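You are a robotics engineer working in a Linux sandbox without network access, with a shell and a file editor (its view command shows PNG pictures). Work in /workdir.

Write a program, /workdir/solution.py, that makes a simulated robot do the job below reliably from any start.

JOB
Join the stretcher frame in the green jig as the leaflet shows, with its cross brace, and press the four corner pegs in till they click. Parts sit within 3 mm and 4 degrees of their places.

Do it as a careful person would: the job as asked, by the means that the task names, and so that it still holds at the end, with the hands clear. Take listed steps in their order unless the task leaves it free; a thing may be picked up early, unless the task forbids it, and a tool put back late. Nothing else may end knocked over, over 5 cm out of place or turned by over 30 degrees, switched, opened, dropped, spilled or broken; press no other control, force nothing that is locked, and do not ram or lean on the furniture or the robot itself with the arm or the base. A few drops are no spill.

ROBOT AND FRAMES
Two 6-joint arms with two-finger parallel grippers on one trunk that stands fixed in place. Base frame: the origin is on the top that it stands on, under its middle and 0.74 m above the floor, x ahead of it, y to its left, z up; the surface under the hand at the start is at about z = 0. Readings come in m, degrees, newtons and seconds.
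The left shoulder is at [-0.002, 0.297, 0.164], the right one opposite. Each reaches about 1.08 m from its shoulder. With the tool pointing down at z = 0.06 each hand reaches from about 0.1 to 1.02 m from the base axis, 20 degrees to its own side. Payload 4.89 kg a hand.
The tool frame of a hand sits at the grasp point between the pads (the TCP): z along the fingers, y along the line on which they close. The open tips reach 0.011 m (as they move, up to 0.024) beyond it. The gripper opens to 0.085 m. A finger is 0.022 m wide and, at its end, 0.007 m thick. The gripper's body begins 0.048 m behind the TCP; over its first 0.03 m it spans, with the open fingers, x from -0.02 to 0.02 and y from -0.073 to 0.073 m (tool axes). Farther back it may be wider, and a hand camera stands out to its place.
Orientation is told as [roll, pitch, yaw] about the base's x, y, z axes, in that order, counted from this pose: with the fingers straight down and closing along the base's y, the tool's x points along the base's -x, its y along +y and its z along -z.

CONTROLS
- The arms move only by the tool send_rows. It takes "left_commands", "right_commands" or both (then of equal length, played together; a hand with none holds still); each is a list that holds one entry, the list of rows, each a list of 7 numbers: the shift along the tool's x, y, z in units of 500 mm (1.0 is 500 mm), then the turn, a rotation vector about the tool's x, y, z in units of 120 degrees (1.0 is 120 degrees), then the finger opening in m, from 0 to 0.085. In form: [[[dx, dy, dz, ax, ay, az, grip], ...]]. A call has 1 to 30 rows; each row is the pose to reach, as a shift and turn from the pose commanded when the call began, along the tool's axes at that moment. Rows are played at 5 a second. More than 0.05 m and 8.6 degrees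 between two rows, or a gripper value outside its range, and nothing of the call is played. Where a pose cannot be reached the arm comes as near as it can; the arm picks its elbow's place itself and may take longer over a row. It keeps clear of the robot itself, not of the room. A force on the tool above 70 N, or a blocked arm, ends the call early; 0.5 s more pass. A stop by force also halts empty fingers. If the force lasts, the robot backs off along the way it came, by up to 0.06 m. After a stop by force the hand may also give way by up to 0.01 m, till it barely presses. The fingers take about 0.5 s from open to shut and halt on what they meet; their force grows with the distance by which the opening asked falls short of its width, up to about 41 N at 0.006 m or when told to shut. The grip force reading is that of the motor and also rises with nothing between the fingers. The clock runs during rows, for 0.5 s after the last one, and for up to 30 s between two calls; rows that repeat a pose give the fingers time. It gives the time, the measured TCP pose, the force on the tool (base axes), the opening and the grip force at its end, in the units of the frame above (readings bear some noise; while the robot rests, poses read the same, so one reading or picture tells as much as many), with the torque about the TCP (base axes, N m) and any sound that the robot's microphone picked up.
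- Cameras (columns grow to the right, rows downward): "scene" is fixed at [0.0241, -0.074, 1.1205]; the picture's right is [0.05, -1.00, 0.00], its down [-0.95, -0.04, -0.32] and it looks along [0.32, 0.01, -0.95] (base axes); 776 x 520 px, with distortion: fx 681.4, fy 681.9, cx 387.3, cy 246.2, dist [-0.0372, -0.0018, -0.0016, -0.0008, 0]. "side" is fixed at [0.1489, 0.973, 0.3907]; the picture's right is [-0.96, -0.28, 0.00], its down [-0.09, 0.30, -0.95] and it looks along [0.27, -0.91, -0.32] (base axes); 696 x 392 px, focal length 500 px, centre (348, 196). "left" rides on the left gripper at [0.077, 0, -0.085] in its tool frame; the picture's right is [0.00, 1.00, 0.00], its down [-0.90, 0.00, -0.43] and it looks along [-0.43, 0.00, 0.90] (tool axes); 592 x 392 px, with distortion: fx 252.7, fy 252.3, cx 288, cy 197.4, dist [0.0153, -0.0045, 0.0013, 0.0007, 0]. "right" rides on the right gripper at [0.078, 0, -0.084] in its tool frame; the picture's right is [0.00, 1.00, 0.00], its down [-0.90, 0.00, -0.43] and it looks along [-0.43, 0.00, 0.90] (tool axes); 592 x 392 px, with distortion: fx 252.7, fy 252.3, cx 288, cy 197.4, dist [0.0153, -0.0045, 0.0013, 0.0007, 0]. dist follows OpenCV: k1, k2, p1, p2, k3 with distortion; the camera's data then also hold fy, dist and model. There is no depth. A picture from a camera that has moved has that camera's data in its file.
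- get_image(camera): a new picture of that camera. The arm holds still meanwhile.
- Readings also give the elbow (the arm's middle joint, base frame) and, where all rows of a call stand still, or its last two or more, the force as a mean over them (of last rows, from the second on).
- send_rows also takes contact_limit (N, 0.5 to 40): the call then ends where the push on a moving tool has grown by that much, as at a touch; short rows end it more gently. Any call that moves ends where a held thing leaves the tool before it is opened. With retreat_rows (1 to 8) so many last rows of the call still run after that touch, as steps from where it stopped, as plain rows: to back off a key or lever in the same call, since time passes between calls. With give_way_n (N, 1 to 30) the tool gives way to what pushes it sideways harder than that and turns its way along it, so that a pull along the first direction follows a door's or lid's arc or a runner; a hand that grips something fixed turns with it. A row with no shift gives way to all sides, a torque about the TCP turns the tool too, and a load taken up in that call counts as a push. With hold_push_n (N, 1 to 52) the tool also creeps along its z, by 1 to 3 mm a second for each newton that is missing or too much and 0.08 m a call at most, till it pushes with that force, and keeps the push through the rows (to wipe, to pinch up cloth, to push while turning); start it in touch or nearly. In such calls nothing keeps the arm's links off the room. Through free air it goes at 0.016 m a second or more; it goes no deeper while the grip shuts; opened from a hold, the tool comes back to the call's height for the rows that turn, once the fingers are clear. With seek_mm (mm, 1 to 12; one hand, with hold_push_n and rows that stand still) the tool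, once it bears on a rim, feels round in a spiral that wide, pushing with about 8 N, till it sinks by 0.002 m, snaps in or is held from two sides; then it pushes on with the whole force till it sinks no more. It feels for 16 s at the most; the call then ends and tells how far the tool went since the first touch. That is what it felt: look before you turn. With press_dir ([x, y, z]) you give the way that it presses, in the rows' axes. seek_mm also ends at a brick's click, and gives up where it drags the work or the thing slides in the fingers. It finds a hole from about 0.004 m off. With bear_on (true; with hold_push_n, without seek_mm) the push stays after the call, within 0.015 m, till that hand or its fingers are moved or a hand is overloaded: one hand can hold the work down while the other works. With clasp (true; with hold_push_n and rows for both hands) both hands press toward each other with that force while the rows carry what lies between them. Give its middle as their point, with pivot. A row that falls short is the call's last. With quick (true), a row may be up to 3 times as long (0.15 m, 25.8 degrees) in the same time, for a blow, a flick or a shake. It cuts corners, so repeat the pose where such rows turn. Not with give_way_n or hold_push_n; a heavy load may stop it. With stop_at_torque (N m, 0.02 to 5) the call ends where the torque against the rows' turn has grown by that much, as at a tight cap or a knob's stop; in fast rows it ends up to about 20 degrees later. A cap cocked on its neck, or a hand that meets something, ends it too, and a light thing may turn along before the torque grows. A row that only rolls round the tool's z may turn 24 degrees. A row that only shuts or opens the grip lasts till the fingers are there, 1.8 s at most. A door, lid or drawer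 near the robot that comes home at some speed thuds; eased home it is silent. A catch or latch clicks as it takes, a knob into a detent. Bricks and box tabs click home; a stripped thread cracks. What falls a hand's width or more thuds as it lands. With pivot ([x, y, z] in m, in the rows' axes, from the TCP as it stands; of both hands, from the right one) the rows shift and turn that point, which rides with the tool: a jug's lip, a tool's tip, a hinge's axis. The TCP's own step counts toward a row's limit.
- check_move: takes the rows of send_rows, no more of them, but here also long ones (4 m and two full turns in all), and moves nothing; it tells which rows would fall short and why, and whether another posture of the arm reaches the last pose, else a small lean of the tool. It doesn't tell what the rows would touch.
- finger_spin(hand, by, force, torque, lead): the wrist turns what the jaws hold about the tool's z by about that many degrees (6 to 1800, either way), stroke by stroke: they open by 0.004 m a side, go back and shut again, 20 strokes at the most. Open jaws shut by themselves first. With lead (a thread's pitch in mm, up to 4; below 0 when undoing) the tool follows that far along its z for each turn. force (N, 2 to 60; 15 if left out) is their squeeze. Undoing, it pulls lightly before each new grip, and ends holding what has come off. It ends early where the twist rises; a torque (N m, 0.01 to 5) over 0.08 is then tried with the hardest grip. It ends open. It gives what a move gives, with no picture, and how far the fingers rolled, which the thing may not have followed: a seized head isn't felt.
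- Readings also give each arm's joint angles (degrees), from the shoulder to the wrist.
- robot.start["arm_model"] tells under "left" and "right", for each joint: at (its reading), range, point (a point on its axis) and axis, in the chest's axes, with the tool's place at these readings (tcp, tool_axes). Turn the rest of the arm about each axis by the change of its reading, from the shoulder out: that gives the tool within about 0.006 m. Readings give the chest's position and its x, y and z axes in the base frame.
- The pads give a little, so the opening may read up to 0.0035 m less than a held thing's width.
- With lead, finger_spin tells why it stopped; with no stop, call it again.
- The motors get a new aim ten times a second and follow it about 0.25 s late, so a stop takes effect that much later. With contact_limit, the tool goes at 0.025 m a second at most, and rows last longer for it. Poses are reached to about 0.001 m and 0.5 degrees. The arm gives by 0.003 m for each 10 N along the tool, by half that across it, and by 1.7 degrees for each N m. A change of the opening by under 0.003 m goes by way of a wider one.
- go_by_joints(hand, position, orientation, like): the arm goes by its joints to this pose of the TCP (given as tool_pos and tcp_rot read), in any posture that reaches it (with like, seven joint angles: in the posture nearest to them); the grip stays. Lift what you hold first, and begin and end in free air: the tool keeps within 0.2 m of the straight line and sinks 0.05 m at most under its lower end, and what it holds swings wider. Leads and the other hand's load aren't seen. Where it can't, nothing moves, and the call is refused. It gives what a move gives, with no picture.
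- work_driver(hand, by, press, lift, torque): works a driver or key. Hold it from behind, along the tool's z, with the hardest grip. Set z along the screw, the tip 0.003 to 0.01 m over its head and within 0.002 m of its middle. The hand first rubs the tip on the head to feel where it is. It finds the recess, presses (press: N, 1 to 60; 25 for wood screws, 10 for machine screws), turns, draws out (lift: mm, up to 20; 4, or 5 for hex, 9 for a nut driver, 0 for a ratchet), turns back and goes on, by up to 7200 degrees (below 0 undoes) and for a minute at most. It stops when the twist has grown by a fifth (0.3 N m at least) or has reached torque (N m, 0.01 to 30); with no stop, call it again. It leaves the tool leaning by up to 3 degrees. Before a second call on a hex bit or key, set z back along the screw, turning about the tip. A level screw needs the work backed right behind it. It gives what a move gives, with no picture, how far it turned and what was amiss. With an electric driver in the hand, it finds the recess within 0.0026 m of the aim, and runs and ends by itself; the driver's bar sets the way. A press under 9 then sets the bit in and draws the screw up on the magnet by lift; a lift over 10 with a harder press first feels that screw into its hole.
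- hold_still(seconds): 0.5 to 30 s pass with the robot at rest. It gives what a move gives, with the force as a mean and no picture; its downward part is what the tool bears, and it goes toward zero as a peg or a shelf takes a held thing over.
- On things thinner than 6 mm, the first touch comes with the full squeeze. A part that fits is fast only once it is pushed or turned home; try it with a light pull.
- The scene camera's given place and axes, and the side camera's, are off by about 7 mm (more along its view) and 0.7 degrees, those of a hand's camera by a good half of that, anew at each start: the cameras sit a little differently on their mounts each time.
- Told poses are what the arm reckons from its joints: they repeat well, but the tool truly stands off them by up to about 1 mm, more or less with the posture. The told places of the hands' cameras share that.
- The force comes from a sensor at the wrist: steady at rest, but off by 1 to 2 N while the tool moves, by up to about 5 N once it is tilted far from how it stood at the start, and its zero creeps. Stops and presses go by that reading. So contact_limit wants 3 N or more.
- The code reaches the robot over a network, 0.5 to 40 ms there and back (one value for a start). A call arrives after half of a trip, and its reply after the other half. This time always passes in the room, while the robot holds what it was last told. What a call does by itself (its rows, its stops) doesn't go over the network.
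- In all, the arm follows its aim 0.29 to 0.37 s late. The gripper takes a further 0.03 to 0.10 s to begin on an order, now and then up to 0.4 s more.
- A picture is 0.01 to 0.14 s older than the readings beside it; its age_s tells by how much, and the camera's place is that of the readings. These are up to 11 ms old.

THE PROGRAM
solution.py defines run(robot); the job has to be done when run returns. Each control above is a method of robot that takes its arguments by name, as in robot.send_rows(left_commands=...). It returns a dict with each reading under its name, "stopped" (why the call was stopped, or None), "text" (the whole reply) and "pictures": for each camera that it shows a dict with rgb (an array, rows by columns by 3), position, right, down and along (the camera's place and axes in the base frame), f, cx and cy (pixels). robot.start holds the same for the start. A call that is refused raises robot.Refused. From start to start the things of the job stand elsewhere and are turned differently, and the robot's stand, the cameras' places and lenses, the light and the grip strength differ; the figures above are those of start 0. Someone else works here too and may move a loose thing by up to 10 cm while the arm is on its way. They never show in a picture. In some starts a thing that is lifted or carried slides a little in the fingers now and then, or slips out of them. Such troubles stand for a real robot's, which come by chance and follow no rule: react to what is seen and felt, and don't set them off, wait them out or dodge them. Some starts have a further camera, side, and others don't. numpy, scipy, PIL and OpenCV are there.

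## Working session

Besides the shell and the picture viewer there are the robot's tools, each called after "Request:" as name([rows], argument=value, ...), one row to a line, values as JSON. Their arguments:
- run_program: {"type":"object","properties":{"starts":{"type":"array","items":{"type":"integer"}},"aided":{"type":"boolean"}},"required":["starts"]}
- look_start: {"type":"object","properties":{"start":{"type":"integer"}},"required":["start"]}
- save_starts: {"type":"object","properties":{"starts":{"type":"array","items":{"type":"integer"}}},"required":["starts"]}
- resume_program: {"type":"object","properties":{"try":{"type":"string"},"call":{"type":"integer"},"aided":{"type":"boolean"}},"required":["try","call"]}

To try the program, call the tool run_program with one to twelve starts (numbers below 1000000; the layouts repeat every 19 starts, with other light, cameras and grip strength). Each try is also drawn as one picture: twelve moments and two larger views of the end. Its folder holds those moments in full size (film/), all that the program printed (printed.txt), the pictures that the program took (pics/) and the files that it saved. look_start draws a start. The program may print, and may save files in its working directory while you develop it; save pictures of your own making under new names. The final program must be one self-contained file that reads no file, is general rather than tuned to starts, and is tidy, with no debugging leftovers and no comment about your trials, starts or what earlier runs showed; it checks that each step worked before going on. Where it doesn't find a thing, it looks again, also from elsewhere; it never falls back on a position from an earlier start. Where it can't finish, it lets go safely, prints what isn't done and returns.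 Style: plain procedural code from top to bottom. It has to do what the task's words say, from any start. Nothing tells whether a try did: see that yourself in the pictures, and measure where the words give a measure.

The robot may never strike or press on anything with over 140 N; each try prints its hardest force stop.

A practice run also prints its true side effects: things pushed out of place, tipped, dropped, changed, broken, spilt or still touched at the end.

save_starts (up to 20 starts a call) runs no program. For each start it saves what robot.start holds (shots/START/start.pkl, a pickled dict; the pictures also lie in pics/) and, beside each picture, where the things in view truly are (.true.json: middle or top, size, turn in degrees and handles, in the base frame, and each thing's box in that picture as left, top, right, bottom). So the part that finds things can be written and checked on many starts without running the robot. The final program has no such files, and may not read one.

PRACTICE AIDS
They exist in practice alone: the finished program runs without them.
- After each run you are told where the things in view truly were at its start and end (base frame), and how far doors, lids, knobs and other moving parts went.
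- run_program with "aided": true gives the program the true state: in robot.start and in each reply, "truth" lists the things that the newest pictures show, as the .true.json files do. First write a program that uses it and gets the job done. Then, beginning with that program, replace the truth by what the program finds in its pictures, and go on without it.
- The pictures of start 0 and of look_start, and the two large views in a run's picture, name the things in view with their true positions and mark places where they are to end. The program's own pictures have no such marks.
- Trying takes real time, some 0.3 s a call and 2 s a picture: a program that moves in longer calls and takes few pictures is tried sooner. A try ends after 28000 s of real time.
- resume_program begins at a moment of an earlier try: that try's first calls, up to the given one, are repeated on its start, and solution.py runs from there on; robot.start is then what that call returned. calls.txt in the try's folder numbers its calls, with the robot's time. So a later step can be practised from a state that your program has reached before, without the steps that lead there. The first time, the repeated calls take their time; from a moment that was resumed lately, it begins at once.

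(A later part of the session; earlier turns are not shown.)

View /workdir/tmp/m0.png

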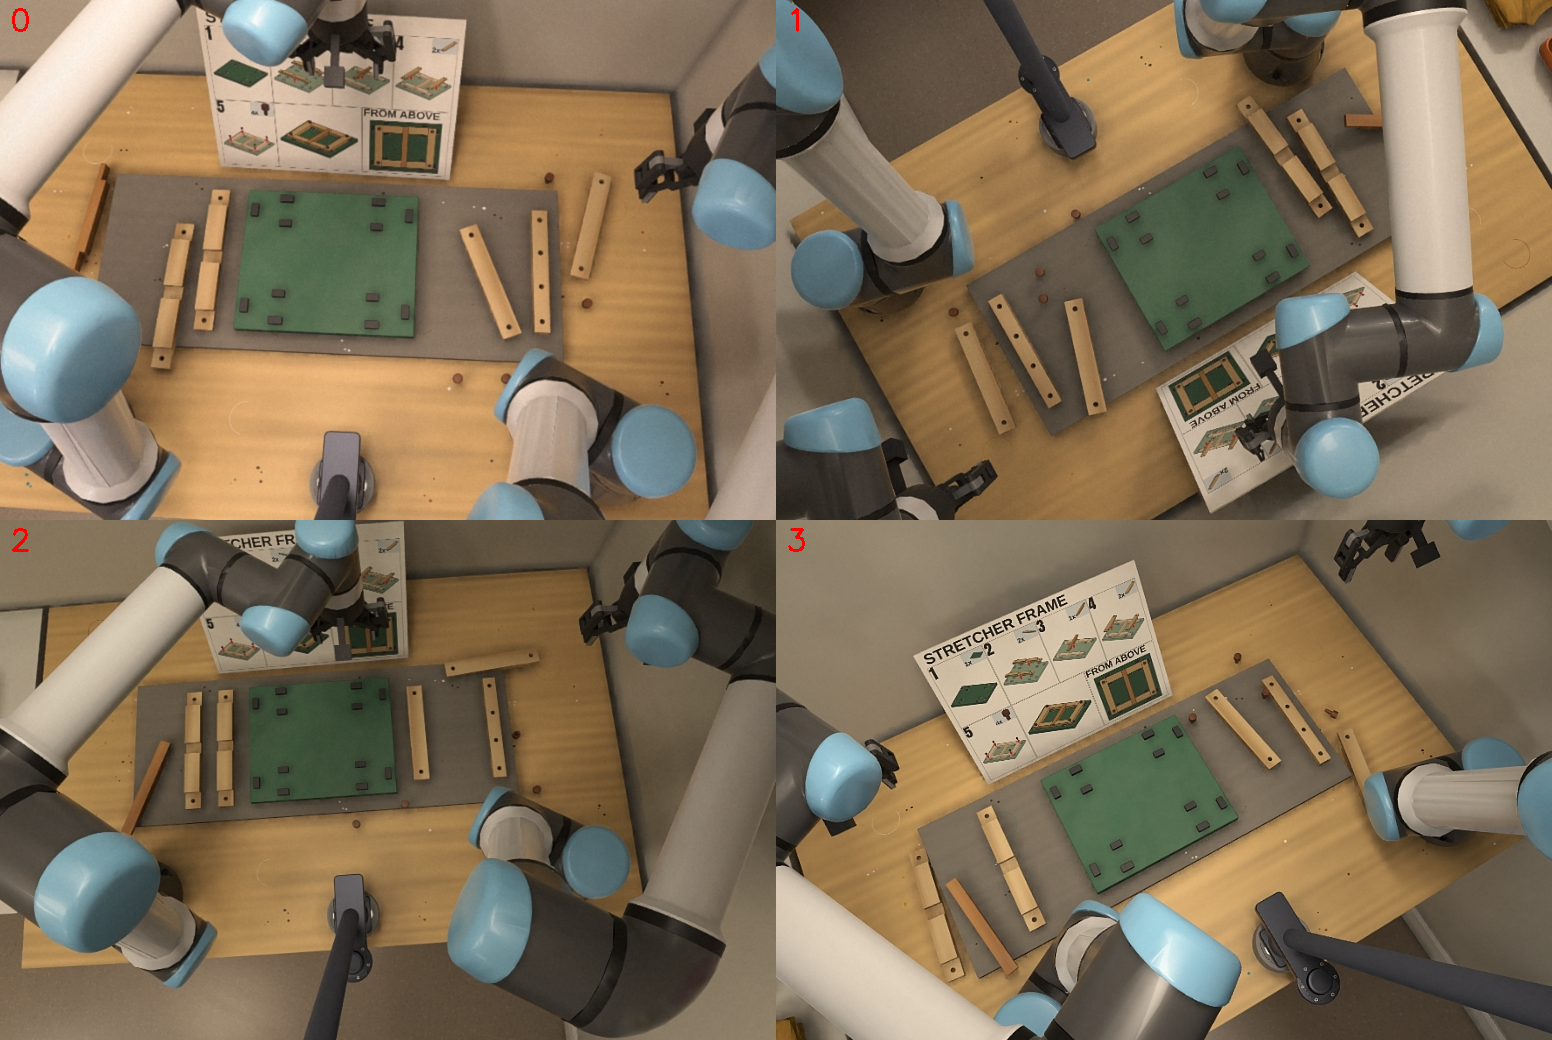

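View /workdir/tmp/m1.png

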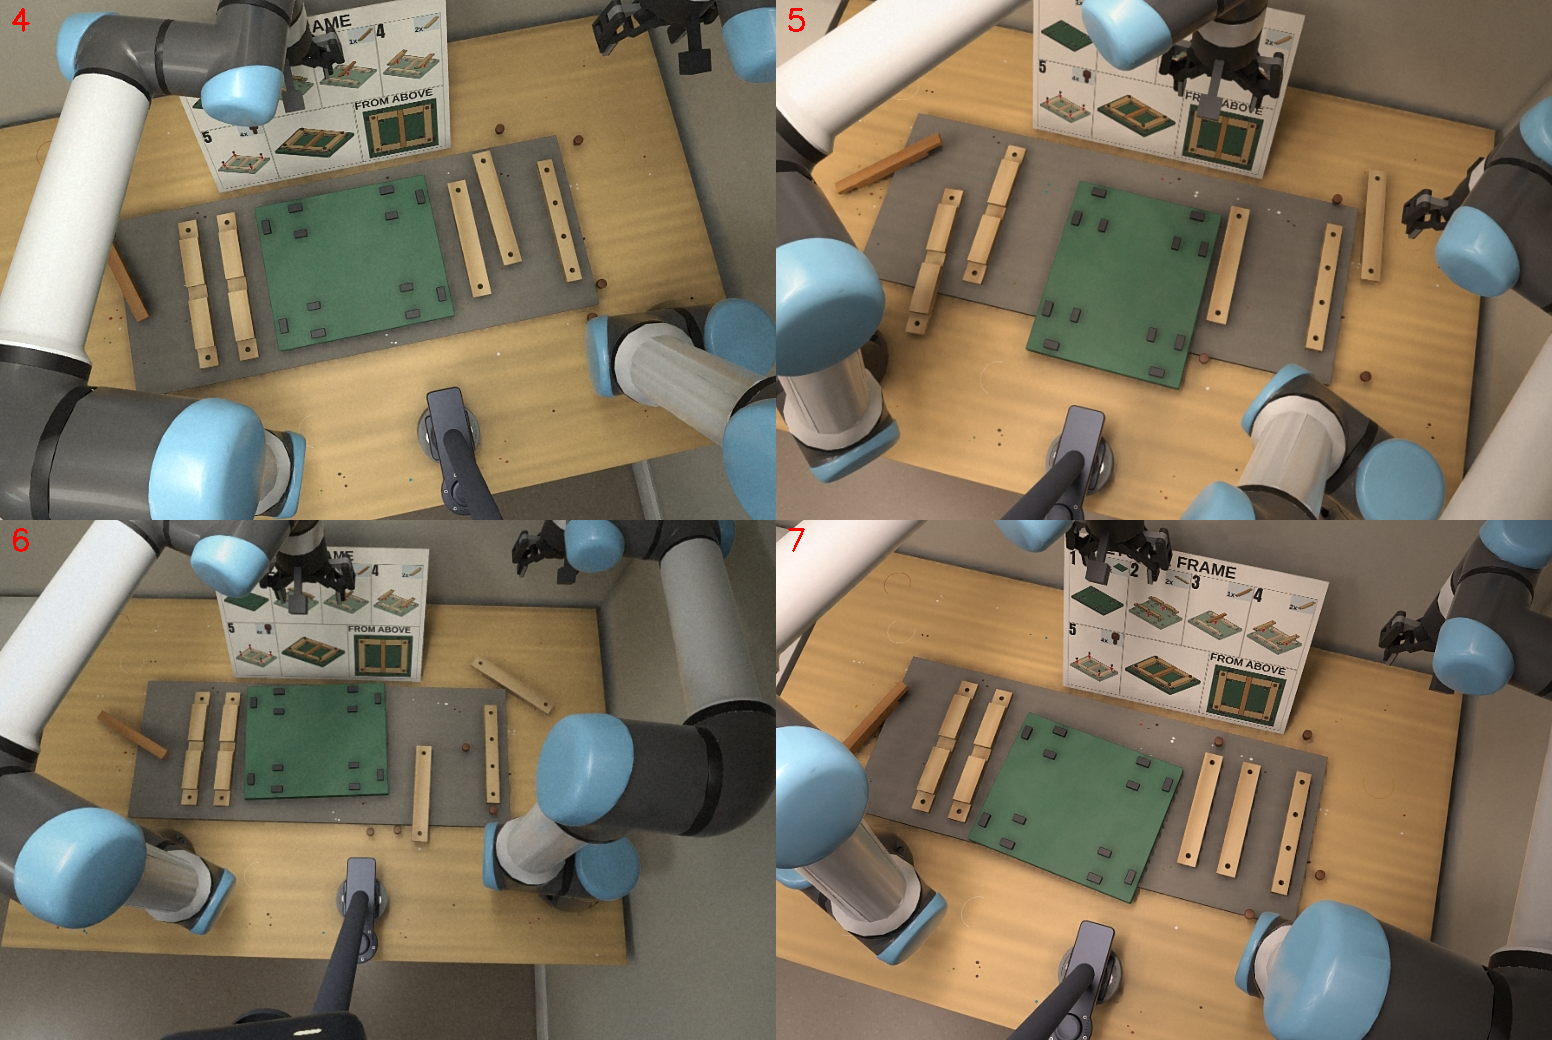

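View /workdir/tmp/m2.png

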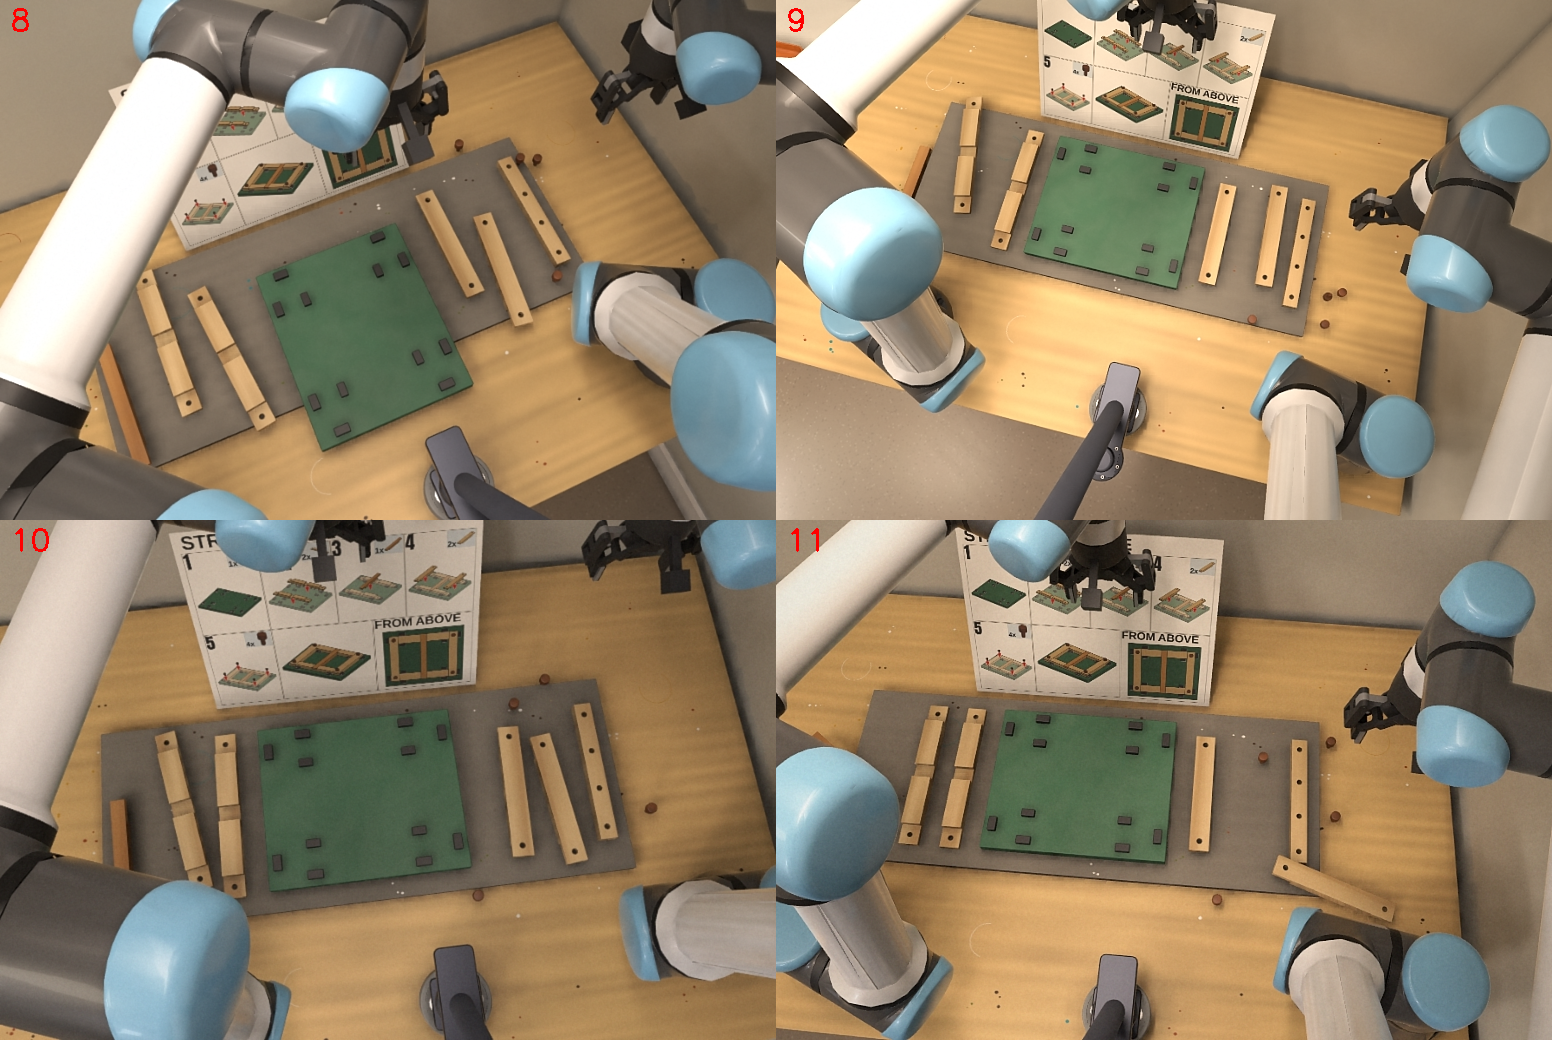

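View /workdir/tmp/m3.png

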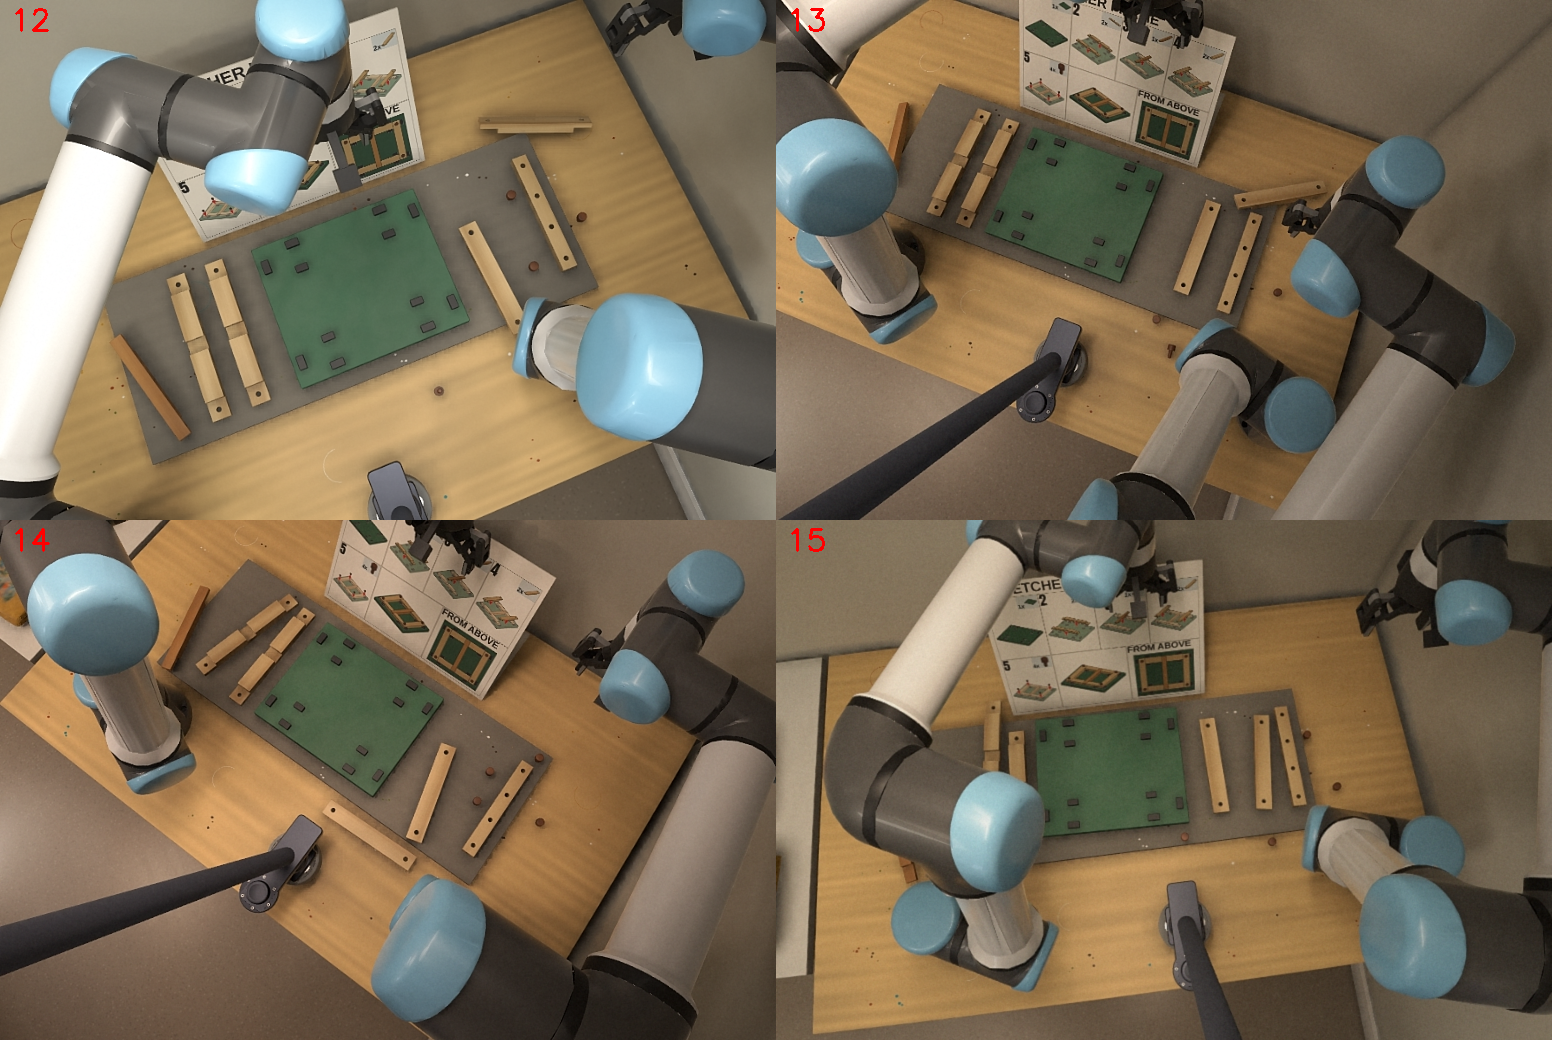

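View /workdir/tmp/m4.png

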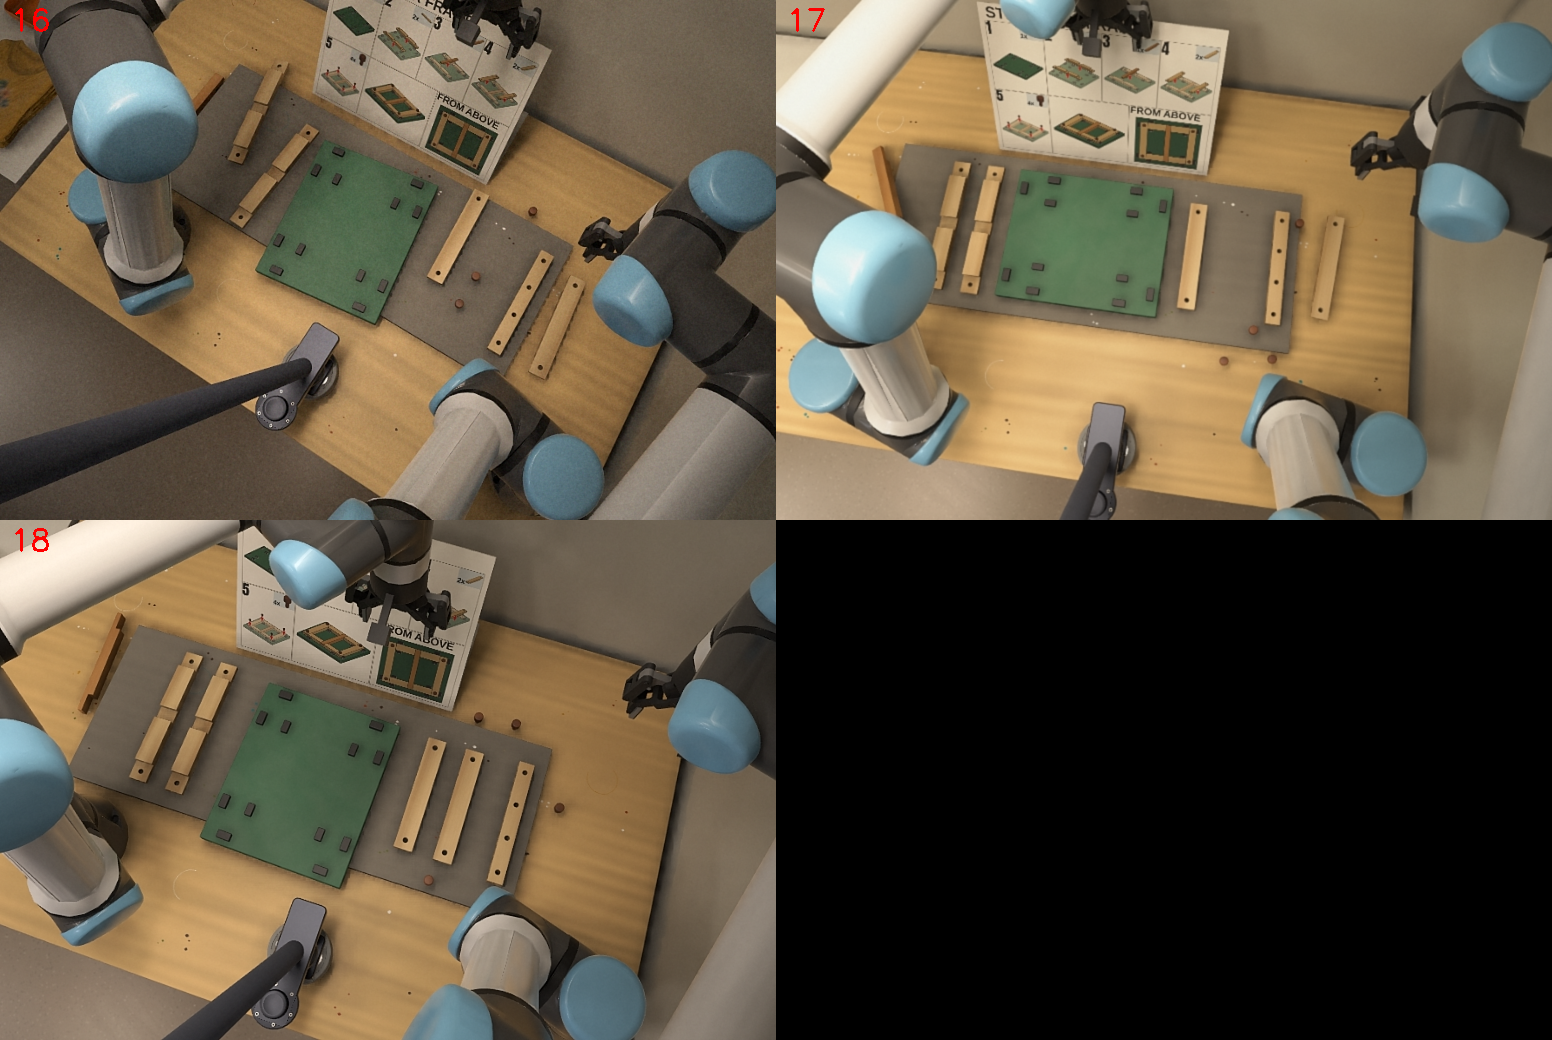

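```bash
cd /workdir; python3 -c "
import json,glob
for s in range(19):
    seen={}
    for f in sorted(glob.glob(f'shots/{s}/pics/*.true.json')):
        for t in json.load(open(f))['things']:
            k=(t['name'],tuple(t['centre']))
            seen.setdefault(k,[t,[]])[1].append(f.split('_')[-1][:2])
    print('== start',s)
    for k in sorted(seen):
        t,c=seen[k]
        extra={a:b for a,b in t.items() if a not in('name','centre','size','yaw','tilt','foot_top_z','box')}
        nm=t['name'].replace('stretcher ','')
        print('  ',nm[:9].ljust(9),t['centre'],'y',t['yaw'],'t',t['tilt'],t['foot_top_z'],extra or '', '' if 'sc' in c else 'NOT-SCENE')
"
```

```text
== start 0
   corner pe [0.171, -0.176, 0.014] y -147.0 t 0 [0.0, 0.027]  
   corner pe [0.174, -0.255, 0.014] y -154.0 t 0 [0.0, 0.027]  
   corner pe [0.306, -0.393, 0.014] y -133.0 t 0 [0.0, 0.027]  
   corner pe [0.536, -0.336, 0.014] y -52.0 t 0 [0.0, 0.027]  
   cross bra [0.428, 0.478, 0.011] y -6.0 t 90 [0.0, 0.022]  
   long bar  [0.292, 0.309, 0.023] y 178.0 t 0 [0.014, 0.032]  
   long bar  [0.359, 0.25, 0.023] y 0.0 t 0 [0.014, 0.032]  
   short bar [0.337, -0.227, 0.023] y -158.0 t 0 [0.014, 0.032]  
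   short bar [0.451, -0.409, 0.009] y 165.0 t 0 [0.0, 0.018]  
   jig       [0.359, 0.048, 0.028] y -90.0 t 0 [0.014, 0.042]  
   leaflet   [0.632, 0.051, 0.133] y -91.0 t 0 [0.0, 0.265]  
   work boar [0.359, 0.048, 0.016] y -90.0 t 0 [0.0, 0.032]  
== start 1
   corner pe [0.143, -0.067, 0.014] y -68.0 t 0 [0.0, 0.027]  
   corner pe [0.186, -0.342, 0.014] y -96.0 t 0 [0.0, 0.027]  
   corner pe [0.203, -0.172, 0.028] y 111.0 t 0 [0.014, 0.041]  
   corner pe [0.246, -0.19, 0.028] y 166.0 t 0 [0.014, 0.041]  
   cross bra [0.29, 0.523, 0.019] y -119.0 t 9 [-0.005, 0.043]  
   long bar  [0.241, 0.311, 0.023] y -175.0 t 0 [0.014, 0.032]  
   long bar  [0.309, 0.368, 0.023] y 0.0 t 0 [0.014, 0.032]  
   short bar [0.315, -0.352, 0.009] y -6.0 t 0 [0.0, 0.018]  
   short bar [0.371, -0.177, 0.023] y -18.0 t 0 [0.014, 0.032]  
   jig       [0.309, 0.098, 0.028] y -90.0 t 0 [0.014, 0.042]  
   leaflet   [0.582, 0.109, 0.133] y -90.0 t 0 [0.0, 0.265]  
   work boar [0.309, 0.098, 0.016] y -90.0 t 0 [0.0, 0.032]  
== start 2
   corner pe [0.177, -0.015, 0.014] y -9.0 t 0 [0.0, 0.027]  
   corner pe [0.208, -0.116, 0.028] y 153.0 t 0 [0.014, 0.041]  
   corner pe [0.221, -0.388, 0.014] y 173.0 t 0 [0.0, 0.027]  
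   corner pe [0.344, -0.364, 0.014] y -36.0 t 180 [0.0, 0.027]  
   cross bra [0.283, 0.414, 0.023] y 157.0 t 0 [0.014, 0.032]  
   long bar  [0.359, 0.25, 0.023] y 0.0 t 0 [0.014, 0.032]  
   long bar  [0.359, 0.318, 0.023] y 0.0 t 0 [0.014, 0.032]  
   short bar [0.359, -0.154, 0.023] y 0.0 t 0 [0.014, 0.032]  
   short bar [0.503, -0.326, 0.023] y -84.0 t 0 [0.014, 0.032]  
   jig       [0.359, 0.048, 0.028] y -90.0 t 0 [0.014, 0.042]  
   leaflet   [0.632, 0.062, 0.133] y -89.0 t 0 [0.0, 0.265]  
   work boar [0.359, 0.048, 0.016] y -90.0 t 0 [0.0, 0.032]  
== start 3
   corner pe [0.342, -0.347, 0.008] y -60.0 t 90 [-0.002, 0.017]  
   corner pe [0.436, -0.24, 0.028] y -108.0 t 0 [0.014, 0.041]  
   corner pe [0.459, -0.079, 0.028] y -155.0 t 0 [0.014, 0.041]  
   corner pe [0.545, -0.241, 0.014] y 42.0 t 0 [0.0, 0.027]  
   cross bra [0.283, 0.455, 0.023] y -169.0 t 0 [0.014, 0.032]  
   long bar  [0.35, 0.524, 0.009] y 176.0 t 0 [0.0, 0.018]  
   long bar  [0.359, 0.368, 0.023] y 0.0 t 0 [0.014, 0.032]  
   short bar [0.194, -0.319, 0.009] y -15.0 t 0 [0.0, 0.018]  
   short bar [0.392, -0.157, 0.023] y 8.0 t 0 [0.014, 0.032]  
   jig       [0.359, 0.098, 0.028] y -90.0 t 0 [0.014, 0.042]  
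== start 4
   corner pe [0.134, -0.281, 0.014] y 16.0 t 0 [0.0, 0.027]  
   corner pe [0.187, -0.311, 0.014] y -62.0 t 0 [0.0, 0.027]  
   corner pe [0.444, -0.336, 0.014] y -178.0 t 0 [0.0, 0.027]  
   corner pe [0.492, -0.203, 0.014] y 20.0 t 0 [0.0, 0.027]  
   cross bra [0.378, 0.495, 0.023] y 18.0 t 0 [0.014, 0.032]  
   long bar  [0.309, 0.3, 0.023] y 0.0 t 0 [0.014, 0.032]  
   long bar  [0.309, 0.368, 0.023] y 0.0 t 0 [0.014, 0.032]  
   short bar [0.309, -0.104, 0.023] y 0.0 t 0 [0.014, 0.032]  
   short bar [0.352, -0.163, 0.023] y -177.0 t 0 [0.014, 0.032]  
   jig       [0.309, 0.098, 0.028] y -90.0 t 0 [0.014, 0.042]  
   leaflet   [0.577, 0.098, 0.133] y -90.0 t 0 [0.0, 0.265]  
   work boar [0.309, 0.098, 0.016] y -90.0 t 0 [0.0, 0.032]  
== start 5
   corner pe [0.139, -0.309, 0.008] y 27.0 t 90 [-0.002, 0.017]  
   corner pe [0.198, -0.148, 0.014] y 76.0 t 0 [0.0, 0.027]  
   corner pe [0.229, -0.403, 0.014] y 83.0 t 0 [0.0, 0.027]  
   corner pe [0.512, -0.31, 0.028] y -42.0 t 0 [0.014, 0.041]  
   cross bra [0.401, 0.457, 0.021] y -52.0 t 12 [-0.006, 0.048]  
   long bar  [0.256, 0.322, 0.023] y -176.0 t 0 [0.014, 0.032]  
   long bar  [0.359, 0.25, 0.023] y 0.0 t 0 [0.014, 0.032]  
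   short bar [0.359, -0.154, 0.023] y 0.0 t 0 [0.014, 0.032]  
   short bar [0.491, -0.382, 0.009] y -176.0 t 0 [0.0, 0.018]  
   jig       [0.293, 0.002, 0.028] y 179.0 t 0 [0.014, 0.042]  
   leaflet   [0.631, 0.029, 0.133] y -90.0 t 0 [0.0, 0.265]  
   work boar [0.359, 0.048, 0.016] y -90.0 t 0 [0.0, 0.032]  
== start 6
   corner pe [0.136, -0.012, 0.014] y 163.0 t 0 [0.0, 0.027]  
   corner pe [0.141, -0.067, 0.014] y 158.0 t 0 [0.0, 0.027]  
   corner pe [0.184, -0.262, 0.028] y -24.0 t 0 [0.014, 0.041]  
   corner pe [0.318, -0.208, 0.028] y -114.0 t 0 [0.014, 0.041]  
   cross bra [0.332, 0.508, 0.021] y 60.0 t 11 [-0.006, 0.048]  
   long bar  [0.309, 0.3, 0.023] y 0.0 t 0 [0.014, 0.032]  
   long bar  [0.309, 0.368, 0.023] y 0.0 t 0 [0.014, 0.032]  
   short bar [0.219, -0.116, 0.023] y -2.0 t 0 [0.014, 0.032]  
   short bar [0.476, -0.318, 0.009] y -124.0 t 0 [0.0, 0.018]  
   jig       [0.33, 0.11, 0.028] y 93.0 t 0 [0.014, 0.042]  
   leaflet   [0.577, 0.098, 0.133] y -90.0 t 0 [0.0, 0.265]  
   work boar [0.309, 0.098, 0.016] y -90.0 t 0 [0.0, 0.032]  
== start 7
   corner pe [0.155, -0.224, 0.028] y 136.0 t 0 [0.014, 0.041]  
   corner pe [0.25, -0.326, 0.014] y 104.0 t 0 [0.0, 0.027]  
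   corner pe [0.434, -0.106, 0.028] y 129.0 t 0 [0.014, 0.041]  
   corner pe [0.493, -0.257, 0.014] y 39.0 t 0 [0.0, 0.027]  
   cross bra [0.307, 0.521, 0.018] y 155.0 t 14 [-0.004, 0.039]  
   long bar  [0.309, 0.3, 0.023] y 0.0 t 0 [0.014, 0.032]  
   long bar  [0.309, 0.368, 0.023] y 0.0 t 0 [0.014, 0.032]  
   short bar [0.309, -0.172, 0.023] y 0.0 t 0 [0.014, 0.032]  
   short bar [0.309, -0.104, 0.023] y 0.0 t 0 [0.014, 0.032]  
   jig       [0.263, 0.104, 0.028] y -96.0 t 0 [0.014, 0.042]  
   leaflet   [0.581, -0.004, 0.133] y -89.0 t 0 [0.0, 0.265]  
   work boar [0.309, 0.098, 0.016] y -90.0 t 0 [0.0, 0.032]  
== start 8
   corner pe [0.232, -0.289, 0.028] y 162.0 t 0 [0.014, 0.041]  
   corner pe [0.448, -0.373, 0.014] y 96.0 t 0 [0.0, 0.027]  
   corner pe [0.455, -0.339, 0.028] y 32.0 t 0 [0.014, 0.041]  
   corner pe [0.531, -0.257, 0.014] y 135.0 t 0 [0.0, 0.027]  
   cross bra [0.308, 0.418, 0.023] y -177.0 t 0 [0.014, 0.032]  
   long bar  [0.32, 0.244, 0.023] y -172.0 t 0 [0.014, 0.032]  
   long bar  [0.384, 0.33, 0.023] y 3.0 t 0 [0.014, 0.032]  
   short bar [0.282, -0.215, 0.023] y -7.0 t 0 [0.014, 0.032]  
   short bar [0.359, -0.154, 0.023] y 0.0 t 0 [0.014, 0.032]  
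   jig       [0.276, 0.039, 0.028] y 0.0 t 0 [0.014, 0.042]  
   leaflet   [0.627, 0.05, 0.133] y -90.0 t 0 [0.0, 0.265]  
   work boar [0.359, 0.048, 0.016] y -90.0 t 0 [0.0, 0.032]  
== start 9
   corner pe [0.21, -0.2, 0.028] y -127.0 t 0 [0.014, 0.041]  
   corner pe [0.235, -0.336, 0.014] y 143.0 t 0 [0.0, 0.027]  
   corner pe [0.291, -0.336, 0.014] y -178.0 t 180 [0.0, 0.027]  
   corner pe [0.302, -0.358, 0.014] y 86.0 t 0 [0.0, 0.027]  
   cross bra [0.301, 0.514, 0.009] y -180.0 t 0 [0.0, 0.018]  
   long bar  [0.359, 0.3, 0.023] y 0.0 t 0 [0.014, 0.032]  
   long bar  [0.408, 0.421, 0.023] y 13.0 t 0 [0.014, 0.032]  
   short bar [0.359, -0.104, 0.023] y 0.0 t 0 [0.014, 0.032]  
   short bar [0.38, -0.206, 0.023] y 2.0 t 0 [0.014, 0.032]  
   jig       [0.359, 0.098, 0.028] y -90.0 t 0 [0.014, 0.042]  
   leaflet   [0.627, 0.098, 0.133] y -90.0 t 0 [0.0, 0.265]  
   work boar [0.359, 0.098, 0.016] y -90.0 t 0 [0.0, 0.032]  
== start 10
   corner pe [0.142, -0.056, 0.014] y -179.0 t 0 [0.0, 0.027]  
   corner pe [0.24, -0.341, 0.014] y -76.0 t 0 [0.0, 0.027]  
   corner pe [0.429, -0.156, 0.028] y -173.0 t 0 [0.014, 0.041]  
   corner pe [0.469, -0.216, 0.014] y 151.0 t 0 [0.0, 0.027]  
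   cross bra [0.247, 0.463, 0.023] y -177.0 t 0 [0.014, 0.032]  
   long bar  [0.309, 0.3, 0.023] y 0.0 t 0 [0.014, 0.032]  
   long bar  [0.325, 0.371, 0.023] y -169.0 t 0 [0.014, 0.032]  
   short bar [0.273, -0.199, 0.023] y 6.0 t 0 [0.014, 0.032]  
   short bar [0.292, -0.136, 0.023] y 177.0 t 0 [0.014, 0.032]  
   jig       [0.309, 0.098, 0.028] y -90.0 t 0 [0.014, 0.042]  
   leaflet   [0.58, 0.102, 0.133] y -91.0 t 0 [0.0, 0.265]  
   work boar [0.309, 0.098, 0.016] y -90.0 t 0 [0.0, 0.032]  
== start 11
   corner pe [0.183, -0.138, 0.014] y 173.0 t 0 [0.0, 0.027]  
   corner pe [0.337, -0.326, 0.014] y -124.0 t 0 [0.0, 0.027]  
   corner pe [0.428, -0.202, 0.028] y 155.0 t 0 [0.014, 0.041]  
   corner pe [0.473, -0.32, 0.014] y 118.0 t 0 [0.0, 0.027]  
   cross bra [0.348, 0.491, 0.023] y 55.0 t 0 [0.014, 0.032]  
   long bar  [0.359, 0.3, 0.023] y 0.0 t 0 [0.014, 0.032]  
   long bar  [0.359, 0.368, 0.023] y 0.0 t 0 [0.014, 0.032]  
   short bar [0.214, -0.321, 0.02] y -106.0 t 9 [-0.005, 0.046]  
   short bar [0.359, -0.104, 0.023] y 0.0 t 0 [0.014, 0.032]  
   jig       [0.359, 0.098, 0.028] y -90.0 t 0 [0.014, 0.042]  
   leaflet   [0.628, 0.104, 0.133] y -90.0 t 0 [0.0, 0.265]  
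   work boar [0.359, 0.098, 0.016] y -90.0 t 0 [0.0, 0.032]  
== start 12
   corner pe [0.144, -0.128, 0.014] y 171.0 t 180 [0.0, 0.027]  
   corner pe [0.276, -0.355, 0.028] y 120.0 t 0 [0.014, 0.041]  
   corner pe [0.327, -0.475, 0.014] y -130.0 t 0 [0.0, 0.027]  
   corner pe [0.406, -0.371, 0.028] y -83.0 t 0 [0.014, 0.041]  
   cross bra [0.323, 0.311, 0.023] y -162.0 t 0 [0.014, 0.032]  
   long bar  [0.359, 0.15, 0.023] y 0.0 t 0 [0.014, 0.032]  
   long bar  [0.359, 0.218, 0.023] y 0.0 t 0 [0.014, 0.032]  
   short bar [0.285, -0.286, 0.023] y 4.0 t 0 [0.014, 0.032]  
   short bar [0.518, -0.472, 0.016] y 69.0 t 41 [-0.001, 0.034]  
   jig       [0.355, -0.068, 0.028] y -90.0 t 0 [0.014, 0.042]  
   leaflet   [0.627, -0.052, 0.133] y -90.0 t 0 [0.0, 0.265]  
   work boar [0.359, -0.052, 0.016] y -90.0 t 0 [0.0, 0.032]  
== start 13
   corner pe [0.093, -0.194, 0.008] y -84.0 t 90 [-0.002, 0.017]  
   corner pe [0.122, -0.275, 0.014] y -128.0 t 0 [0.0, 0.027]  
   corner pe [0.141, -0.145, 0.014] y -87.0 t 0 [0.0, 0.027]  
   corner pe [0.278, -0.356, 0.014] y 9.0 t 0 [0.0, 0.027]  
   cross bra [0.297, 0.517, 0.018] y 19.0 t 17 [-0.004, 0.039]  
   long bar  [0.309, 0.3, 0.023] y 0.0 t 0 [0.014, 0.032]  
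   long bar  [0.309, 0.368, 0.023] y 0.0 t 0 [0.014, 0.032]  
   short bar [0.309, -0.172, 0.023] y 0.0 t 0 [0.014, 0.032]  
   short bar [0.478, -0.3, 0.02] y 123.0 t 13 [-0.005, 0.044]  
   jig       [0.309, 0.098, 0.028] y -90.0 t 0 [0.014, 0.042]  
   leaflet   [0.577, 0.098, 0.133] y -90.0 t 0 [0.0, 0.265]  
   work boar [0.309, 0.098, 0.016] y -90.0 t 0 [0.0, 0.032]  
== start 14
   corner pe [0.294, -0.223, 0.028] y 151.0 t 0 [0.014, 0.041]  
   corner pe [0.334, -0.347, 0.014] y -98.0 t 0 [0.0, 0.027]  
   corner pe [0.358, -0.211, 0.028] y -36.0 t 0 [0.014, 0.041]  
   corner pe [0.439, -0.276, 0.028] y 125.0 t 0 [0.014, 0.041]  
   cross bra [0.25, 0.49, 0.023] y 17.0 t 0 [0.014, 0.032]  
   long bar  [0.309, 0.3, 0.023] y 0.0 t 0 [0.014, 0.032]  
   long bar  [0.317, 0.376, 0.023] y 167.0 t 0 [0.014, 0.032]  
   short bar [0.121, -0.088, 0.009] y -88.0 t 0 [0.0, 0.018]  
   short bar [0.259, -0.14, 0.023] y -165.0 t 0 [0.014, 0.032]  
   jig       [0.309, 0.098, 0.028] y -90.0 t 0 [0.014, 0.042]  
   leaflet   [0.585, 0.094, 0.133] y -91.0 t 0 [0.0, 0.265]  
   work boar [0.309, 0.098, 0.016] y -90.0 t 0 [0.0, 0.032]  
== start 15
   corner pe [0.136, -0.196, 0.014] y 89.0 t 0 [0.0, 0.027]  
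   corner pe [0.166, -0.023, 0.028] y 71.0 t 0 [0.014, 0.041]  
   corner pe [0.232, -0.35, 0.014] y -71.0 t 0 [0.0, 0.027]  
   corner pe [0.351, -0.311, 0.014] y -149.0 t 0 [0.0, 0.027]  
   cross bra [0.249, 0.551, 0.009] y -168.0 t 180 [0.0, 0.018]  
   long bar  [0.309, 0.3, 0.023] y 0.0 t 0 [0.014, 0.032]  
   long bar  [0.386, 0.353, 0.023] y -3.0 t 0 [0.014, 0.032]  
   short bar [0.303, -0.205, 0.023] y -8.0 t 0 [0.014, 0.032]  
   short bar [0.309, -0.104, 0.023] y 0.0 t 0 [0.014, 0.032]  
   jig       [0.324, 0.11, 0.028] y 88.0 t 0 [0.014, 0.042]  
   leaflet   [0.577, 0.098, 0.133] y -90.0 t 0 [0.0, 0.265]  
   work boar [0.309, 0.098, 0.016] y -90.0 t 0 [0.0, 0.032]  
== start 16
   corner pe [0.135, -0.254, 0.014] y 150.0 t 0 [0.0, 0.027]  
   corner pe [0.244, -0.168, 0.028] y 21.0 t 0 [0.014, 0.041]  
   corner pe [0.305, -0.169, 0.028] y -105.0 t 0 [0.014, 0.041]  
   corner pe [0.483, -0.201, 0.014] y 114.0 t 0 [0.0, 0.027]  
   cross bra [0.315, 0.517, 0.009] y 179.0 t 0 [0.0, 0.018]  
   long bar  [0.286, 0.276, 0.023] y 177.0 t 0 [0.014, 0.032]  
   long bar  [0.39, 0.39, 0.023] y 13.0 t 0 [0.014, 0.032]  
   short bar [0.307, -0.345, 0.009] y -176.0 t 0 [0.0, 0.018]  
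   short bar [0.361, -0.102, 0.023] y 3.0 t 0 [0.014, 0.032]  
   jig       [0.265, 0.087, 0.028] y -173.0 t 0 [0.014, 0.042]  
   leaflet   [0.586, 0.116, 0.133] y -90.0 t 0 [0.0, 0.265]  
   work boar [0.309, 0.098, 0.016] y -90.0 t 0 [0.0, 0.032]  
== start 17
   corner pe [0.174, -0.185, 0.014] y 139.0 t 0 [0.0, 0.027]  
   corner pe [0.189, -0.271, 0.014] y -44.0 t 0 [0.0, 0.027]  
   corner pe [0.235, -0.23, 0.028] y -25.0 t 0 [0.014, 0.041]  
   corner pe [0.447, -0.297, 0.028] y 174.0 t 0 [0.014, 0.041]  
   cross bra [0.41, 0.501, 0.022] y 30.0 t 19 [-0.006, 0.051]  
   long bar  [0.359, 0.3, 0.023] y 0.0 t 0 [0.014, 0.032]  
   long bar  [0.359, 0.368, 0.023] y 0.0 t 0 [0.014, 0.032]  
   short bar [0.359, -0.104, 0.023] y 0.0 t 0 [0.014, 0.032]  
   short bar [0.376, -0.361, 0.009] y -5.0 t 0 [0.0, 0.018]  
   jig       [0.359, 0.098, 0.028] y -90.0 t 0 [0.014, 0.042]  
   leaflet   [0.627, 0.098, 0.133] y -90.0 t 0 [0.0, 0.265]  
   work boar [0.359, 0.098, 0.016] y -90.0 t 0 [0.0, 0.032]  
== start 18
   corner pe [0.171, -0.16, 0.028] y 34.0 t 0 [0.014, 0.041]  
   corner pe [0.36, -0.337, 0.014] y -19.0 t 0 [0.0, 0.027]  
   corner pe [0.478, -0.161, 0.014] y -30.0 t 0 [0.0, 0.027]  
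   corner pe [0.486, -0.228, 0.014] y 79.0 t 0 [0.0, 0.027]  
   cross bra [0.372, 0.526, 0.011] y 4.0 t 90 [0.0, 0.022]  
   long bar  [0.309, 0.3, 0.023] y 0.0 t 0 [0.014, 0.032]  
   long bar  [0.309, 0.368, 0.023] y 0.0 t 0 [0.014, 0.032]  
   short bar [0.309, -0.172, 0.023] y 0.0 t 0 [0.014, 0.032]  
   short bar [0.309, -0.104, 0.023] y 0.0 t 0 [0.014, 0.032]  
   jig       [0.268, 0.094, 0.028] y -2.0 t 0 [0.014, 0.042]  
   leaflet   [0.577, 0.098, 0.133] y -90.0 t 0 [0.0, 0.265]  
   work boar [0.309, 0.098, 0.016] y -90.0 t 0 [0.0, 0.032]  
```

```bash
cd /workdir; cat > base.py <<'EOF'
import numpy as np, cv2, pickle
from scipy.spatial.transform import Rotation as Rot
R0 = np.diag([-1.0, 1.0, -1.0])
S = {}
def rpy(r,p,y): return Rot.from_euler('xyz',[r,p,y],degrees=True).as_matrix() @ R0
def note(rep):
    S['last']=rep
    return rep
def pose(h):
    r=S['last']; return np.array(r[h+'_tool_pos'],float), rpy(*r[h+'_tcp_rot'])
def move(robot,h,p,R,grip,step=0.045,**kw):
    for _ in range(5):
        p0,Rc=pose(h)
        d=Rc.T@(np.array(p)-p0); w=Rot.from_matrix(Rc.T@R).as_rotvec()
        n=max(1,int(np.ceil(max(np.linalg.norm(d)/step,np.degrees(np.linalg.norm(w))/8.0))))
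        rows=[list(d*k/n/0.5)+list(np.degrees(w)*k/n/120)+[grip] for k in range(1,min(n,30)+1)]
        rep=note(robot.send_rows(**{h+'_commands':[[[float(x) for x in r] for r in rows]]},**kw))
        if rep['stopped']: print('STOP',rep['stopped'])
        if n<=30 or rep['stopped']: return rep
EOF
cat base.py > solution.py; cat >> solution.py <<'EOF'
def run(robot):
    note(robot.start)
    def shot(h,p,R,g=0.085):
        rep=move(robot,h,p,R,g)
        print(rep['text']); print(list(rep.keys()), list(rep['pictures']))
        r=robot.get_image(camera=h); print(r['text'][:300], list(r.keys()))
    shot('left',[0.50,0.05,0.30],rpy(0,0,0))
    shot('left',[0.50,0.10,0.20],rpy(0,-25,0))
    shot('left',[0.50,0.00,0.20],rpy(0,-25,0))
    shot('left',[0.40,0.05,0.16],rpy(0,0,0))
    shot('left',[0.30,0.15,0.08],rpy(0,0,0))
    shot('left',[0.36,0.28,0.10],rpy(0,0,90))
    shot('left',[0.43,0.46,0.08],rpy(0,0,90))
    shot('right',[0.33,-0.39,0.15],rpy(0,0,0))
    shot('right',[0.33,-0.39,0.06],rpy(0,0,0))
    shot('right',[0.35,-0.26,0.08],rpy(0,0,-90))
    robot.get_image(camera='scene')
EOF
```

```text
(no output)
```

Request:
run_program(starts=[0], aided=true)

```text
start 0: the program ran to its end; ended at 18 s after 21 calls; force stops 0; side effects: none; picture: runs/002_start0/film.png
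truly, at the start (base frame, m): stretcher jig middle [0.359, 0.048, 0.028], turned -90.0 degrees; long stretcher bar middle [0.359, 0.25, 0.023], turned 0.0 degrees; short stretcher bar middle [0.337, -0.227, 0.023], turned -158.0 degrees; long stretcher bar middle [0.292, 0.309, 0.023], turned 178.0 degrees; short stretcher bar middle [0.451, -0.409, 0.009], turned 165.0 degrees; cross brace middle [0.428, 0.478, 0.011], turned -6.0 degrees; corner peg middle [0.536, -0.336, 0.014], turned -52.0 degrees; corner peg middle [0.174, -0.255, 0.014], turned -154.0 degrees; corner peg middle [0.171, -0.176, 0.014], turned -147.0 degrees; corner peg middle [0.306, -0.393, 0.014], turned -133.0 degrees; stretcher leaflet middle [0.632, 0.051, 0.133], turned -91.0 degrees; stretcher work board middle [0.359, 0.048, 0.016], turned -90.0 degrees
truly, at the end (base frame, m): stretcher jig middle [0.359, 0.048, 0.028], turned -90.0 degrees; long stretcher bar middle [0.359, 0.25, 0.023], turned 0.0 degrees; short stretcher bar middle [0.337, -0.227, 0.023], turned -158.0 degrees; long stretcher bar middle [0.292, 0.309, 0.023], turned 178.0 degrees; short stretcher bar middle [0.451, -0.409, 0.009], turned 165.0 degrees; cross brace middle [0.428, 0.478, 0.011], turned -6.0 degrees; corner peg middle [0.536, -0.336, 0.014], turned -52.0 degrees; corner peg middle [0.174, -0.255, 0.014], turned -154.0 degrees; corner peg middle [0.171, -0.176, 0.014], turned -147.0 degrees; corner peg middle [0.306, -0.393, 0.014], turned -133.0 degrees; stretcher work board middle [0.359, 0.048, 0.016], turned -90.0 degrees; stretcher leaflet middle [0.632, 0.051, 0.133], turned -91.0 degrees
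]
taken ['stopped', 'text', 'taken', 'truth', 'pictures']
t: 15.1
left_tool_pos: [0.4298, 0.4603, 0.0795]
left_tcp_rot: [-0.1, 0.2, 89.8]
left_ft_force: [0.2, 0.3, -0.1]
left_moment: [-0.04, 0.02, 0.02]
left_finger_gap: 0.0852
left_grip_force: 0.1
left_joint angles: [-27.5, -5.7, 0.0, 138.3, 132.7, 89.8, 62.3]
left_elbow: [0.026, 0.3939, 0.5871]
right_tool_pos: [0.3296, -0.3898, 0.0599]
right_tcp_rot: [0.0, 0.0, 0.0]
right_ft_force: [-0.2, -0.3, 0.1]
right_moment: [0.04, -0.04, 0.0]
right_finger_gap: 0.0852
right_grip_force: 0.0
right_joint angles: [-23.2, -22.4, 0.0, 152.9, 130.6, 90.0, -23.2]
right_elbow: [-0.086, -0.35, 0.5568]
right joints allow a turn about the tool's z of: [190.0, -150.0]
chest position: [-0.0, 0.0002, 0.1638]
chest axes: [[1.0, 0.0, 0.0], [0.0, 1.0, 0.0], [0.0, 0.0, 1.0]]
['stopped', 'text', 't', 'left_tool_pos', 'left_tcp_rot', 'left_ft_force', 'left_moment', 'left_finger_gap', 'left_grip_force', 'left_joint angles', 'left_elbow', 'right_tool_pos', 'right_tcp_rot', 'right_ft_force', 'right_moment', 'right_finger_gap', 'right_grip_force', 'right_joint angles', 'right_elbow', "right joints allow a turn about the tool's z of", 'chest position', 'chest axes', 'truth', 'pictures'] []
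taken ['stopped', 'text', 'taken', 'truth', 'pictures']
t: 18.2
left_tool_pos: [0.4298, 0.4603, 0.0795]
left_tcp_rot: [-0.1, 0.1, 89.8]
left_ft_force: [0.1, 0.1, 0.0]
left_moment: [-0.02, 0.01, 0.03]
left_finger_gap: 0.0852
left_grip_force: 0.1
left_joint angles: [-27.5, -5.7, 0.0, 138.3, 132.7, 89.8, 62.3]
left_elbow: [0.026, 0.3939, 0.5871]
right_tool_pos: [0.3509, -0.2597, 0.0796]
right_tcp_rot: [0.0, -0.2, -90.3]
right_ft_force: [0.0, -0.5, -0.5]
right_moment: [0.06, -0.01, 0.0]
right_finger_gap: 0.0852
right_grip_force: 0.1
right_joint angles: [5.2, -12.5, 0.0, 143.4, 130.9, 90.2, 95.5]
right_elbow: [-0.0319, -0.421, 0.5792]
right joints allow a turn about the tool's z of: [80.0, -270.0]
chest position: [-0.0, 0.0002, 0.1638]
chest axes: [[1.0, 0.0, 0.0], [0.0, 1.0, 0.0], [0.0, 0.0, 1.0]]
['stopped', 'text', 't', 'left_tool_pos', 'left_tcp_rot', 'left_ft_force', 'left_moment', 'left_finger_gap', 'left_grip_force', 'left_joint angles', 'left_elbow', 'right_tool_pos', 'right_tcp_rot', 'right_ft_force', 'right_moment', 'right_finger_gap', 'right_grip_force', 'right_joint angles', 'right_elbow', "right joints allow a turn about the tool's z of", 'chest position', 'chest axes', 'truth', 'pictures'] []
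taken ['stopped', 'text', 'taken', 'truth', 'pictures']
```

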